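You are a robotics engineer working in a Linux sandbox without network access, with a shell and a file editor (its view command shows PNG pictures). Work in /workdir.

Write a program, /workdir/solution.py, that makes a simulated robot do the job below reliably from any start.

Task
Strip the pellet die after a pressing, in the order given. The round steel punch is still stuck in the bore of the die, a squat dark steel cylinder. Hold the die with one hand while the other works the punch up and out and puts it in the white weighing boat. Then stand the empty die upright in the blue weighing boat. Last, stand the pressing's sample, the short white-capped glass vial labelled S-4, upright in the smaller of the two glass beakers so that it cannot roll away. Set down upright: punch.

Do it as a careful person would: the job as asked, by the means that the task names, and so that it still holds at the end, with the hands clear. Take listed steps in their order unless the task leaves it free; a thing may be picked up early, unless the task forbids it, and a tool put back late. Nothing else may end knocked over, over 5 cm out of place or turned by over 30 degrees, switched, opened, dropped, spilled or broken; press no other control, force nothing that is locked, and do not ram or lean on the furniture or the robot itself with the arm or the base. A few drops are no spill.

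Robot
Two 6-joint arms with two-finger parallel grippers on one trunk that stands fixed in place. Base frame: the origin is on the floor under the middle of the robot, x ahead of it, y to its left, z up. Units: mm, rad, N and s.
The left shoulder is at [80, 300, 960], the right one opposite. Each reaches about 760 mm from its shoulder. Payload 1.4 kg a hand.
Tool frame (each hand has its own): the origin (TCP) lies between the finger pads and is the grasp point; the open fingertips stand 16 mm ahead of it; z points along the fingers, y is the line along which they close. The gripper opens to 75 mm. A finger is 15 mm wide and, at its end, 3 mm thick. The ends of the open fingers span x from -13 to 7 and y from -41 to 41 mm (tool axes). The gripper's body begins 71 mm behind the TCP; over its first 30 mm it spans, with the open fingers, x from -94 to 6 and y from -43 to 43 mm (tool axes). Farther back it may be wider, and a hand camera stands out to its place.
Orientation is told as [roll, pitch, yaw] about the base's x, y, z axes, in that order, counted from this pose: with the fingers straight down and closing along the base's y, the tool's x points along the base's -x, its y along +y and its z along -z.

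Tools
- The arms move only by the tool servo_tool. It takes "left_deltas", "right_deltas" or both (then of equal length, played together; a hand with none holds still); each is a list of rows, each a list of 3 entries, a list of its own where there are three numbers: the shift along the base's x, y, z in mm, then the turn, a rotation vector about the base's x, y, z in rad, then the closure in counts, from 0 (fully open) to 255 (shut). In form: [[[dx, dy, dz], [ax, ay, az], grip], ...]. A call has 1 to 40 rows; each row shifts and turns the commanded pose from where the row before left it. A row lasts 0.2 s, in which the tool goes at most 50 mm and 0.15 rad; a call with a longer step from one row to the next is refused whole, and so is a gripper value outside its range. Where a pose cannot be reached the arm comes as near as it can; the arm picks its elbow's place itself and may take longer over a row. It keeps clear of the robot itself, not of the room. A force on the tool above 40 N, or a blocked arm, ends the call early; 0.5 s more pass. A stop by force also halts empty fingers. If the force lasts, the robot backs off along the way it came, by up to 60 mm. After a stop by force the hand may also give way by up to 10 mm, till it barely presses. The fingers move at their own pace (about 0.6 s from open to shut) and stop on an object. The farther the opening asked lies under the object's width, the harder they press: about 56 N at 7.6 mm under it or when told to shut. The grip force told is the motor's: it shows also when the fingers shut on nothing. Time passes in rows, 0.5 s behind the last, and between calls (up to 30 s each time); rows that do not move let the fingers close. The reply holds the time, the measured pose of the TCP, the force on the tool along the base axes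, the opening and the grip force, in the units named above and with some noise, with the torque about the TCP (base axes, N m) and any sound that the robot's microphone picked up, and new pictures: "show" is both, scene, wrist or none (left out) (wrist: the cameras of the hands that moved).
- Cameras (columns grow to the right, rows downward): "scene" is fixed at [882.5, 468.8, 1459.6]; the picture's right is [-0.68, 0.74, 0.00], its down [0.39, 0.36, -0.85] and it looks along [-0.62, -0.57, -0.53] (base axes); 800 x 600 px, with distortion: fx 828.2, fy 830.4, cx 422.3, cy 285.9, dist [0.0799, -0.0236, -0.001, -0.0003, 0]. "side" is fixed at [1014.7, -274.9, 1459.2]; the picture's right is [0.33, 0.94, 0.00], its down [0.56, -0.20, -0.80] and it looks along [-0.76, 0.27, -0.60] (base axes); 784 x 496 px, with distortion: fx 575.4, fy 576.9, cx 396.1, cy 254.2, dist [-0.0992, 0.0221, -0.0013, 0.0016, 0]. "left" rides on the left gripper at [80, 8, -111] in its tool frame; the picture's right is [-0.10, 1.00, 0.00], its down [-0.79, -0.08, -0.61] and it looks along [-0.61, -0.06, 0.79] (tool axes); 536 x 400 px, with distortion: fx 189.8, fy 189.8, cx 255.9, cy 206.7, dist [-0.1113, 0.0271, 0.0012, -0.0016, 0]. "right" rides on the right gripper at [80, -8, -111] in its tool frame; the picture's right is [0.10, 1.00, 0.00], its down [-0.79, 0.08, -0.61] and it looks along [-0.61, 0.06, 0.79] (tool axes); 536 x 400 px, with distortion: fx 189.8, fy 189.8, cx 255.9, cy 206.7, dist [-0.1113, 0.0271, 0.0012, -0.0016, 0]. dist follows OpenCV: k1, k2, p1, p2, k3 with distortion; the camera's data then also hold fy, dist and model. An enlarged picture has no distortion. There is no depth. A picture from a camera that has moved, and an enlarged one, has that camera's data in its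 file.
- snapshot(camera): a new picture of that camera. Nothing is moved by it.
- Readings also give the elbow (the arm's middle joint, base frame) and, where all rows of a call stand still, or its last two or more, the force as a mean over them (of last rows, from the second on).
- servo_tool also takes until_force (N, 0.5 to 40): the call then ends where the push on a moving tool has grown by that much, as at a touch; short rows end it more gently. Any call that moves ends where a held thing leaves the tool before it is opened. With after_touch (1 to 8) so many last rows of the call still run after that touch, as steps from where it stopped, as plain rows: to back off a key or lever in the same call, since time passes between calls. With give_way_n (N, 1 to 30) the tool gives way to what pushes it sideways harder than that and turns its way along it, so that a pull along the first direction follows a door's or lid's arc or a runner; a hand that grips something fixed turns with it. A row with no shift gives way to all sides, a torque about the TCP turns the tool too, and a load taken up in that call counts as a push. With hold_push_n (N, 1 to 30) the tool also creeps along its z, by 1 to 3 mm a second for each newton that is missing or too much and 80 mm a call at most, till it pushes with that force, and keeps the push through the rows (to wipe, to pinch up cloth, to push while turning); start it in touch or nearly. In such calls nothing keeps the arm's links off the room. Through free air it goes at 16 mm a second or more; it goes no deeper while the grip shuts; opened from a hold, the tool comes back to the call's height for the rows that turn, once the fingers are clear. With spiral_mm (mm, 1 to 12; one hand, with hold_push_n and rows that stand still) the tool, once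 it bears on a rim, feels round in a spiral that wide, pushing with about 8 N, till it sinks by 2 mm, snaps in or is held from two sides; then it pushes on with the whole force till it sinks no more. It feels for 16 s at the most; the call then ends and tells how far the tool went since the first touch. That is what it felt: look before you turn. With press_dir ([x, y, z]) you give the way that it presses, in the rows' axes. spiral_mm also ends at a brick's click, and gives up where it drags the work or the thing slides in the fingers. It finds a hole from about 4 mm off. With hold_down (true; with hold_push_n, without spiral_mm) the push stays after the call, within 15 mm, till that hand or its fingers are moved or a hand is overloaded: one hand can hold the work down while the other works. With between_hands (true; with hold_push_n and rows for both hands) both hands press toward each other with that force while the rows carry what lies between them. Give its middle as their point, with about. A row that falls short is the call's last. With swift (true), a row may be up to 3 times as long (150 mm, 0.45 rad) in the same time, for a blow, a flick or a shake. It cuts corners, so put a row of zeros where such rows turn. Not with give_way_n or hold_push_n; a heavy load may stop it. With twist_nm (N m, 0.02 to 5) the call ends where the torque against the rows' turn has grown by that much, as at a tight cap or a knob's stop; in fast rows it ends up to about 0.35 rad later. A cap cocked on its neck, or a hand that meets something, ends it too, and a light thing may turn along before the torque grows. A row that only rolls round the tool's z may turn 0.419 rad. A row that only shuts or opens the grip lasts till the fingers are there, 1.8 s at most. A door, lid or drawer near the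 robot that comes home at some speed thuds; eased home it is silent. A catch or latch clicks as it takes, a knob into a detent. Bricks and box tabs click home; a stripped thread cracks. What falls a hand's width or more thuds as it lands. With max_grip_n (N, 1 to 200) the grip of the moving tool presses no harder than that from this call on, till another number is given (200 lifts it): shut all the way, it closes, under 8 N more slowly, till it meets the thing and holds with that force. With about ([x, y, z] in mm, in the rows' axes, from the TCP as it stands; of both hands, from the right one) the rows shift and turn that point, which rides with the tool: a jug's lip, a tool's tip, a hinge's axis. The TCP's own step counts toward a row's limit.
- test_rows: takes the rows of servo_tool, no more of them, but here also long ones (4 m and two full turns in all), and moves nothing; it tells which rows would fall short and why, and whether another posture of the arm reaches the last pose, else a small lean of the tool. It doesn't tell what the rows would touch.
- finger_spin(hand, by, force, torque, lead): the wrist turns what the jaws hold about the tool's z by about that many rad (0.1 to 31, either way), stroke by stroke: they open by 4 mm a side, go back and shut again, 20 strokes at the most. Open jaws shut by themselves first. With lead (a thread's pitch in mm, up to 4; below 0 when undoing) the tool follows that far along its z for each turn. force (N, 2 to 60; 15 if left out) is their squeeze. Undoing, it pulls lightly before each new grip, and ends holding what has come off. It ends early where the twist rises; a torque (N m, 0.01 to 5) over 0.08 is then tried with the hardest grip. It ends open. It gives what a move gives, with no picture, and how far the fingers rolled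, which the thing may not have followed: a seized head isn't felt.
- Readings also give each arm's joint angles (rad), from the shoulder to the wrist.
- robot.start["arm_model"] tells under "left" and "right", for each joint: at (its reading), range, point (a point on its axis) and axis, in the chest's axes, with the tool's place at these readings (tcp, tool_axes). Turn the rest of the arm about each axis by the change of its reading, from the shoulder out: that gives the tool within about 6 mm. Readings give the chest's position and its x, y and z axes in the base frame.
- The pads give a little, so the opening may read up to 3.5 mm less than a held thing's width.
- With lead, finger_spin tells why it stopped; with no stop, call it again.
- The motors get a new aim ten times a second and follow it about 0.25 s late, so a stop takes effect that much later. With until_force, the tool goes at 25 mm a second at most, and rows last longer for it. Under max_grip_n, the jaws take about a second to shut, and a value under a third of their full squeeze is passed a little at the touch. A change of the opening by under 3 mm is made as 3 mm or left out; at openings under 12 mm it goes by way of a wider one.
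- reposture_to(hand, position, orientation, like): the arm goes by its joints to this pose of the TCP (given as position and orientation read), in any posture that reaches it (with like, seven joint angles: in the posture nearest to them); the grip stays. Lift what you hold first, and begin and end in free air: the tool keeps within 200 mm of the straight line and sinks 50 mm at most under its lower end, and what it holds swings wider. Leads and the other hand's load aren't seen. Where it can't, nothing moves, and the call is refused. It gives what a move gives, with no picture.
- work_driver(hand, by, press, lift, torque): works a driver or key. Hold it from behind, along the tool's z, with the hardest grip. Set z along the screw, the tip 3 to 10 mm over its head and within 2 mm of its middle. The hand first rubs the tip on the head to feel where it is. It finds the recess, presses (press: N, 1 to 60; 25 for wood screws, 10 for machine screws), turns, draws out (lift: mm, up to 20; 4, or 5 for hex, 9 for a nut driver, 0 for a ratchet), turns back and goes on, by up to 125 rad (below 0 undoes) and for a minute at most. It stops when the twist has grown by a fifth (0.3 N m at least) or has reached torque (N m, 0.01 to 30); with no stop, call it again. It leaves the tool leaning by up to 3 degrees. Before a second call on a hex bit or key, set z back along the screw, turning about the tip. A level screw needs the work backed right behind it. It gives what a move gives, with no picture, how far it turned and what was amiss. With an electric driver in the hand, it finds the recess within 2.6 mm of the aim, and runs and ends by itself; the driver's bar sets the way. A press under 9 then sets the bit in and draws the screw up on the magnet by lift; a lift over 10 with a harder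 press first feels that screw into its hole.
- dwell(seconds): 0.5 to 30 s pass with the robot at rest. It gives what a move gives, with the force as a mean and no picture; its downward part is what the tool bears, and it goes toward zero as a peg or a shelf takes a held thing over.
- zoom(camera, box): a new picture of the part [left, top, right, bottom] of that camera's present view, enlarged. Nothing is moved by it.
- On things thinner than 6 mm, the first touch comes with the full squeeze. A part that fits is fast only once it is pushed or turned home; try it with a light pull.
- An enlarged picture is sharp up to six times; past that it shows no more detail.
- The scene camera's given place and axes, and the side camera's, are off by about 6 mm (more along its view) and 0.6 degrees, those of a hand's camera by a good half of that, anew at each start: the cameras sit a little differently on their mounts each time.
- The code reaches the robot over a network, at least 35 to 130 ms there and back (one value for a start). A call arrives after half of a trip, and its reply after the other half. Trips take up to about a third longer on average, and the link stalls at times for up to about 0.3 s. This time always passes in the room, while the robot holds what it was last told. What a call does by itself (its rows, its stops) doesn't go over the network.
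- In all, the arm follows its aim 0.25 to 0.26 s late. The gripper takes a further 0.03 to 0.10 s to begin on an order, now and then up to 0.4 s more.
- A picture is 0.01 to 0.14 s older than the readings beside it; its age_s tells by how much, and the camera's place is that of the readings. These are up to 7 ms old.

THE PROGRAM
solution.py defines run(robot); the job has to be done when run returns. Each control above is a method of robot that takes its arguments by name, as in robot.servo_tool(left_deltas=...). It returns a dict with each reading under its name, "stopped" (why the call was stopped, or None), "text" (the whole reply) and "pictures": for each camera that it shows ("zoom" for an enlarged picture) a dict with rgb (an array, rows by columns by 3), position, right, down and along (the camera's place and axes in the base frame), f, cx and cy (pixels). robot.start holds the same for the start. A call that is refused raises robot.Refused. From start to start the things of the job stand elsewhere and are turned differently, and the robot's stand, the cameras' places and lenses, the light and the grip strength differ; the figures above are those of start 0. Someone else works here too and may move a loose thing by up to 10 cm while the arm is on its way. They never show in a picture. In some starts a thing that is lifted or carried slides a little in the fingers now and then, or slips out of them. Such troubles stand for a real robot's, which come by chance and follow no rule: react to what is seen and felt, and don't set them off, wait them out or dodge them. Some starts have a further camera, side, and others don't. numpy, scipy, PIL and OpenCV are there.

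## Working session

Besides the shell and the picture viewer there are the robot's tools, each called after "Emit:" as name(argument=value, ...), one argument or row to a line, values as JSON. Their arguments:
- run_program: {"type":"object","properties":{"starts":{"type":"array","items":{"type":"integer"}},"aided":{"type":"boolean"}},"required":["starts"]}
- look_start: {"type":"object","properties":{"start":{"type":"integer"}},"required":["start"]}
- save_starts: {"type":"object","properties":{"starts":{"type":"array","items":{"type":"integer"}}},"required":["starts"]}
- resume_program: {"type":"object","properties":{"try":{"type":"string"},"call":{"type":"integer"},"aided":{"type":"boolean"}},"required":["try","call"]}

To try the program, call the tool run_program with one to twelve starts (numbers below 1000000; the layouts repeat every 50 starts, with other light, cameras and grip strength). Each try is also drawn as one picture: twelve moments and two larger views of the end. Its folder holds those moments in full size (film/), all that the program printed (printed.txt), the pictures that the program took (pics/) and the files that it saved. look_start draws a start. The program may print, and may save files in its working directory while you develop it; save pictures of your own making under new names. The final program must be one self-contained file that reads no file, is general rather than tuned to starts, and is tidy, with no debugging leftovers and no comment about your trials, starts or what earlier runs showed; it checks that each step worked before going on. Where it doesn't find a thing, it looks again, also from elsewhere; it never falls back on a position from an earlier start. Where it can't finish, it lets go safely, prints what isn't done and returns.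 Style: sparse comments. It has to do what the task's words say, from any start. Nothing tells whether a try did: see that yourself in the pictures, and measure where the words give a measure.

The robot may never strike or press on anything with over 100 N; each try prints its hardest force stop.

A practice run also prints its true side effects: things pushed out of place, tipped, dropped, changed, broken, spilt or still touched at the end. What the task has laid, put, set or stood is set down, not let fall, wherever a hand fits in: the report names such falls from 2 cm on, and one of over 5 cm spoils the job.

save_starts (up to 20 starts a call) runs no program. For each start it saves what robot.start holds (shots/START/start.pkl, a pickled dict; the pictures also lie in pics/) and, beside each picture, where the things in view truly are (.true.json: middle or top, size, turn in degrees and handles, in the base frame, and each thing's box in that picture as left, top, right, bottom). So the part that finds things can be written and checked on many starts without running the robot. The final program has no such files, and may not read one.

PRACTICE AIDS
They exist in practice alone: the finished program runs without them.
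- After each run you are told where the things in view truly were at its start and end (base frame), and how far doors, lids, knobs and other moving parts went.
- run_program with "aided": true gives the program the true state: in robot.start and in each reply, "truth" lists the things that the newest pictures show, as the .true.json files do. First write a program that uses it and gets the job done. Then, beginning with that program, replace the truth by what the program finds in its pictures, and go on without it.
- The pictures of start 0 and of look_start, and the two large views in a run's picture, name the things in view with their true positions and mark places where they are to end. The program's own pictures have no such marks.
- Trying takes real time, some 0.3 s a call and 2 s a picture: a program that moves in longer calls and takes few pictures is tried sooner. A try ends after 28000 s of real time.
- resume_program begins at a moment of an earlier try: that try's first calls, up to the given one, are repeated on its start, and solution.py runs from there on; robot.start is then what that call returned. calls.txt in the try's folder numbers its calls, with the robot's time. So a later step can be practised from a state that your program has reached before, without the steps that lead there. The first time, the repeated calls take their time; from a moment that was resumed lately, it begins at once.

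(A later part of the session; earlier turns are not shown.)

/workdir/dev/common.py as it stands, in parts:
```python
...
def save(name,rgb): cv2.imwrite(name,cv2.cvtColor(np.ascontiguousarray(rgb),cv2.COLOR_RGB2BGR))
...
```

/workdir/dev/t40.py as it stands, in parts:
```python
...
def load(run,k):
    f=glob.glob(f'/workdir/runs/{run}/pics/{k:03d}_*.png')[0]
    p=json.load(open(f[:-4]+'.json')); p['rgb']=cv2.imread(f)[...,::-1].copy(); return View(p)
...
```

View /workdir/dev/moved.png

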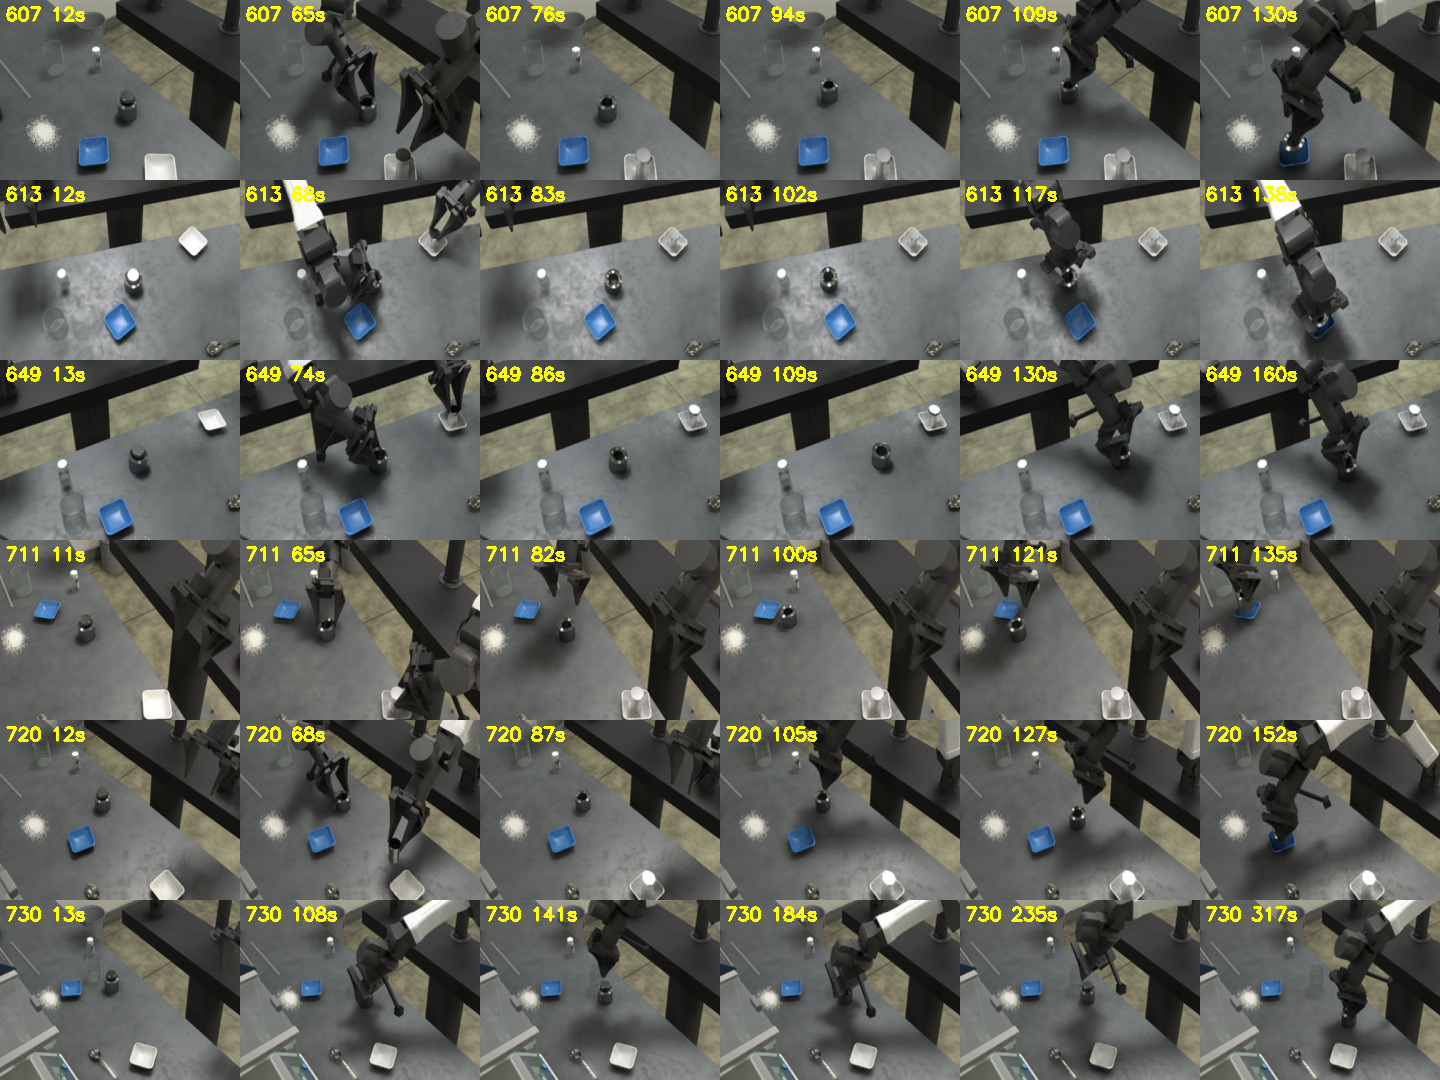

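```bash
cd /workdir; python - <<'E'
import pickle,numpy as np,glob
for run in ('032_start445','032_start446'):
    R=pickle.load(open(f'runs/{run}/rec.pkl','rb')); last=None; print(run)
    for i,r in enumerate(R):
        if not r.get('truth'): continue
        b=[x for x in r['truth'] if x['name']=='weighing boat' and x['centre'][1]<0]
        if not b: continue
        if last is None: print({k:v for k,v in b[0].items()})
        t=[(k,np.round(v).tolist()) for k,v in b[0].items() if k=='centre' or 'yaw' in k or 'turn' in k]
        if t!=last: print(' ',i,t); last=t
E
awk '$2>=145 && $2<=225' runs/034_start733/calls.txt | awk '{printf "%s:%s:%s ",$1,$2,substr($4,1,3)}'; echo; sed -n 139,158p dev/main.py; sed -n 378,426p dev/main.py
```

```text
032_start445
{'name': 'weighing boat', 'centre': [539.0, -68.0, 870.0], 'size': [70.0, 70.0, 20.0], 'yaw': 34.0, 'tilt': 0, 'foot_top_z': [860.0, 880.0]}
  0 [('centre', [539.0, -68.0, 870.0]), ('yaw', 34.0)]
  19 [('centre', [483.0, -110.0, 870.0]), ('yaw', 33.0)]
  144 [('centre', [484.0, -110.0, 870.0]), ('yaw', 33.0)]
  187 [('centre', [502.0, -119.0, 870.0]), ('yaw', 60.0)]
  210 [('centre', [501.0, -122.0, 870.0]), ('yaw', 59.0)]
032_start446
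{'name': 'weighing boat', 'centre': [538.0, -143.0, 870.0], 'size': [70.0, 70.0, 20.0], 'yaw': -125.0, 'tilt': 0, 'foot_top_z': [860.0, 880.0]}
  0 [('centre', [538.0, -143.0, 870.0]), ('yaw', -125.0)]
  12 [('centre', [580.0, -191.0, 870.0]), ('yaw', -127.0)]
  67 [('centre', [602.0, -184.0, 870.0]), ('yaw', -123.0)]
  77 [('centre', [600.0, -186.0, 870.0]), ('yaw', -123.0)]
  82 [('centre', [599.0, -187.0, 870.0]), ('yaw', -124.0)]
132:147.1:ser 133:147.2:zoo 134:149.0:ser 135:149.2:zoo 136:150.8:ser 137:150.9:zoo 138:152.3:ser 139:153.2:ser 140:154.0:ser 141:154.9:ser 142:156.0:ser 143:157.0:ser 144:158.0:ser 145:158.2:zoo 146:160.2:ser 147:161.5:ser 148:162.3:ser 149:162.5:zoo 150:164.5:ser 151:164.6:zoo 152:165.4:zoo 153:168.2:ser 154:172.2:ser 155:172.4:zoo 156:172.8:zoo 157:173.2:sna 158:173.9:zoo 159:174.3:sna 160:175.1:zoo 161:175.7:zoo 162:176.2:zoo 163:176.6:zoo 164:177.1:zoo 165:181.0:zoo 166:181.3:zoo 167:188.2:ser 168:188.3:zoo 169:190.1:ser 170:190.3:zoo 171:191.8:ser 172:191.9:zoo 173:193.5:ser 174:194.3:ser 175:195.2:ser 176:195.4:zoo 177:197.3:ser 178:198.5:ser 179:199.4:ser 180:199.6:zoo 181:201.7:ser 182:202.6:ser 183:203.4:ser 184:203.6:zoo 185:204.9:ser 186:205.8:ser 187:206.7:ser 188:207.7:ser 189:208.5:ser 190:209.4:ser 191:210.2:ser 192:212.1:ser 193:213.0:ser 194:214.9:ser 195:219.3:ser 196:219.5:zoo 197:219.9:zoo 198:220.3:sna 199:221.0:zoo 200:221.4:sna 
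class Boat:
    """A square weighing boat, known by the two edges of its rim."""
    radius, height = 44.0, 20.0
    hull = hull_of([(22, 0), (radius, height)])
    yaws = np.radians(np.arange(0, 90, 6))

    def outline(self, eye, pitch=1.5):
        points, tangents = [], []
        for half, corner, z in ((35.0, 12.2, 19.6), (32.5, 10.4, 20.2)):
            flat = half - corner
            y, a = np.arange(-flat, flat, pitch), np.arange(0, np.pi / 2, pitch / corner)
            p = np.r_[np.c_[np.full_like(y, half), y], flat + corner * np.c_[np.cos(a), np.sin(a)]]
            t = np.r_[np.tile([0, 1], (len(y), 1)), np.c_[-np.sin(a), np.cos(a)]]
            for k in range(4):
                quarter = turn(UP * k * np.pi / 2)
                points.append(np.c_[p, np.full(len(p), z)] @ quarter.T)
                tangents.append(np.c_[t, np.zeros(len(t))] @ quarter.T)
        return np.vstack(points), np.vstack(tangents)


def scan(view, shape, area, angle, count):
    """The likeliest poses of the shape in that area of the bench, if it is tipped by that many degrees."""
    rots = postures(angle) if angle else [turn(UP * yaw) for yaw in shape.yaws[::2]]
    cell = 2 * int(np.clip(np.linalg.norm(on_bench(area.mean(0)) - view.eye) / 28, 10, 30))
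    steps = np.arange(1, cell, 2.0)
    patch = np.stack(np.meshgrid(steps, steps, [BENCH + from_foot(shape, rots[0])[2]]), -1).reshape(-1, 3)
    patches = [patch + [x, y, 0] for x in np.arange(*area[:, 0], cell) for y in np.arange(*area[:, 1], cell)]
    patches = [p for p in patches if view.shows(view.project(p.mean(0)), -40 * view.scale(p.mean(0)))]
    return likeliest(view, shape, patches, rots, 1.0, count, 25) if patches else []


def any_posture(view, shape, spots):
    """Fits resting near those spots, upright, leaning, lying or upside down; the best supported first."""
    def support(fit):
        return (fit.score - 0.35) * len(shape.outline(fit.rot.T @ (view.eye - fit.pos))[0])

    steps = np.arange(-44, 45, 2.0)
    patch = np.stack(np.meshgrid(steps, steps, [0]), -1).reshape(-1, 3)
    seeds = []
    for spot, (angle, count) in product(spots, ((0, 3), (20, 2), (40, 2), (57, 2), (73, 3), (LYING, 8), (105, 2), (180, 2))):
        found = [likeliest(view, shape, [spot + patch + from_foot(shape, rot)], [rot], 1.0, 3, 4) for rot in postures(angle)]
        seeds += sorted(chain(*found), key=lambda seed: -seed.score)[:count]
    fits = [refine(view, shape, seed, seed, LOOSE_SPREAD) for seed in seeds]
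    fits += [refine(view, shape, seed, seed, STEADY_SPREAD) for seed in seeds if steady(seed.rot)]
    best = max(fits, key=support)
    fits += [search(view, shape, seed, LOOSE_SPREAD, 9) for seed in (best, end_for_end(shape, best))]
    return sorted(fits, key=support, reverse=True)


def best_of(sightings, enough=1.0):
    best = None
    for seen in filter(None, sightings):
        if best is None or seen.score > best.score:
            best = seen
        if best.score > enough:
            break
    return best


def blueness(view, boat):
    rim = BOAT.outline(None)[0] * [0.985, 0.985, 1]
    red, _, blue = view.colours(boat.pos + rim @ boat.rot.T).T
    return float(np.percentile((blue - red) / (blue + red + 1), 65)) if len(red) else 0.0


def white_capped(view, vial):
    cap = view.colours(placed(hull_of([(4, 54), (8, 57), (4, 60)]), vial)[:, :3])
    return len(cap) > 0 and np.median(cap) > 1.2 * np.median(view.rgb)
```

```bash
cd /workdir; cmp solution.py dev/main.py && cmp solution.py runs/034_start733/solution.py && echo same; grep -nE "open\(|imread|np\.load|pickle|truth" solution.py; cat runs/03[34]_*/printed.txt | sort | uniq -c; grep -l "left the fingers" runs/03[34]_*/printed.txt | wc -l; python - <<'E'
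import glob,numpy as np,cv2
from PIL import Image
tiles=[]
for d in sorted(glob.glob('runs/034_*')):
    f=sorted(glob.glob(d+'/film/*.png'))[-1]
    im=np.array(Image.open(f).convert('RGB')); h,w=im.shape[:2]
    c=cv2.resize(im[int(h*.3):int(h*.98),int(w*.15):int(w*.92)],(390,260),interpolation=cv2.INTER_AREA)
    cv2.putText(c,d[-3:],(5,22),0,0.8,(255,255,0),2); tiles.append(c)
Image.fromarray(np.vstack([np.hstack(tiles[i:i+4]) for i in range(0,len(tiles),4)])).save('dev/ends.png')
E
```

```text
same
     21 Done: the punch, the die and the vial stand in their places.
      8 Setback: the die isn't where it was.
     10 Setback: the die left the fingers.
      1 Setback: the punch left the fingers.
      1 Setback: the vial left the fingers.
      1 Stopped because the blue boat isn't to be seen. Not done: die into the blue boat, vial into the small beaker.
8
```

View /workdir/dev/ends.png

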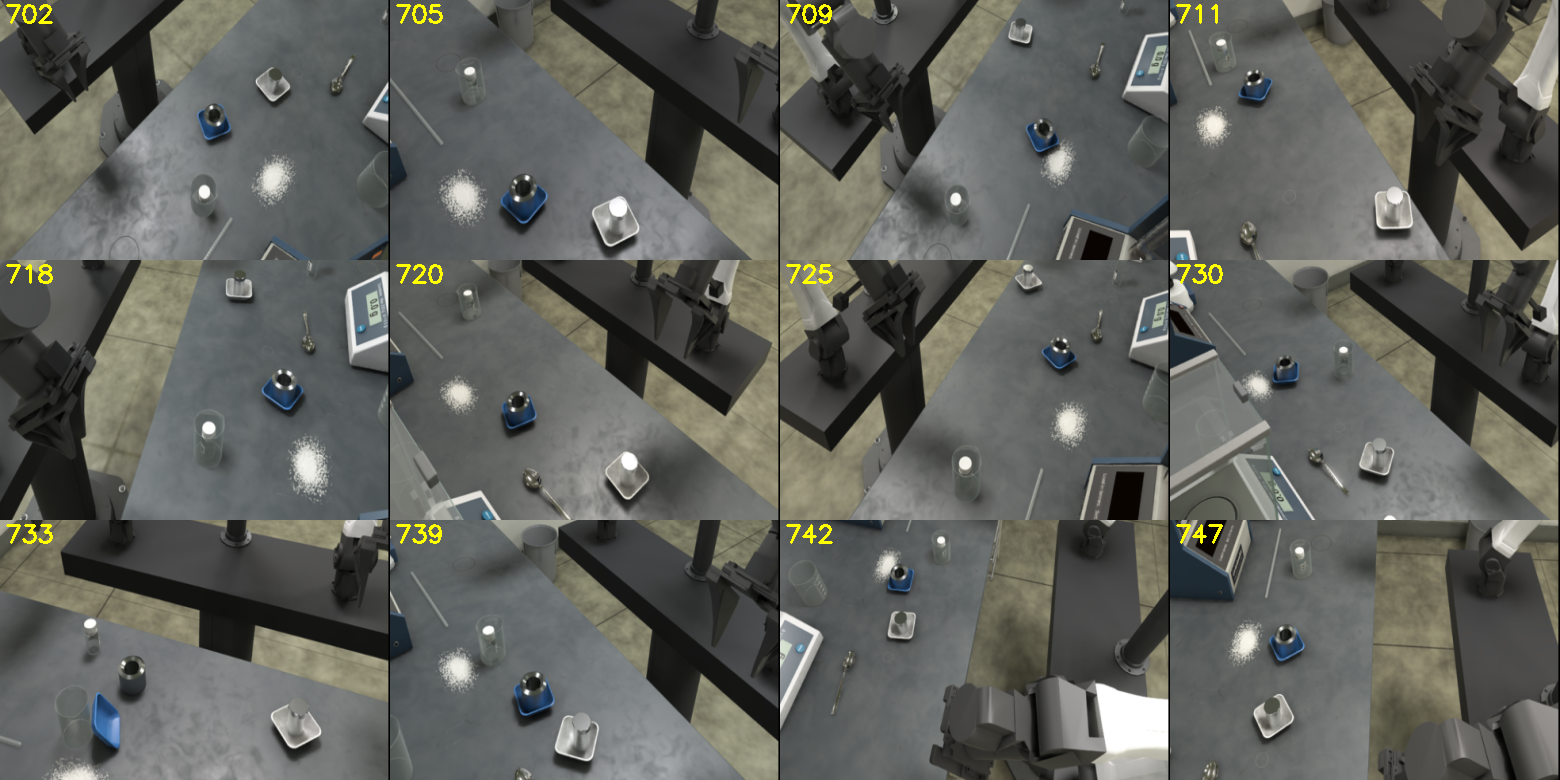

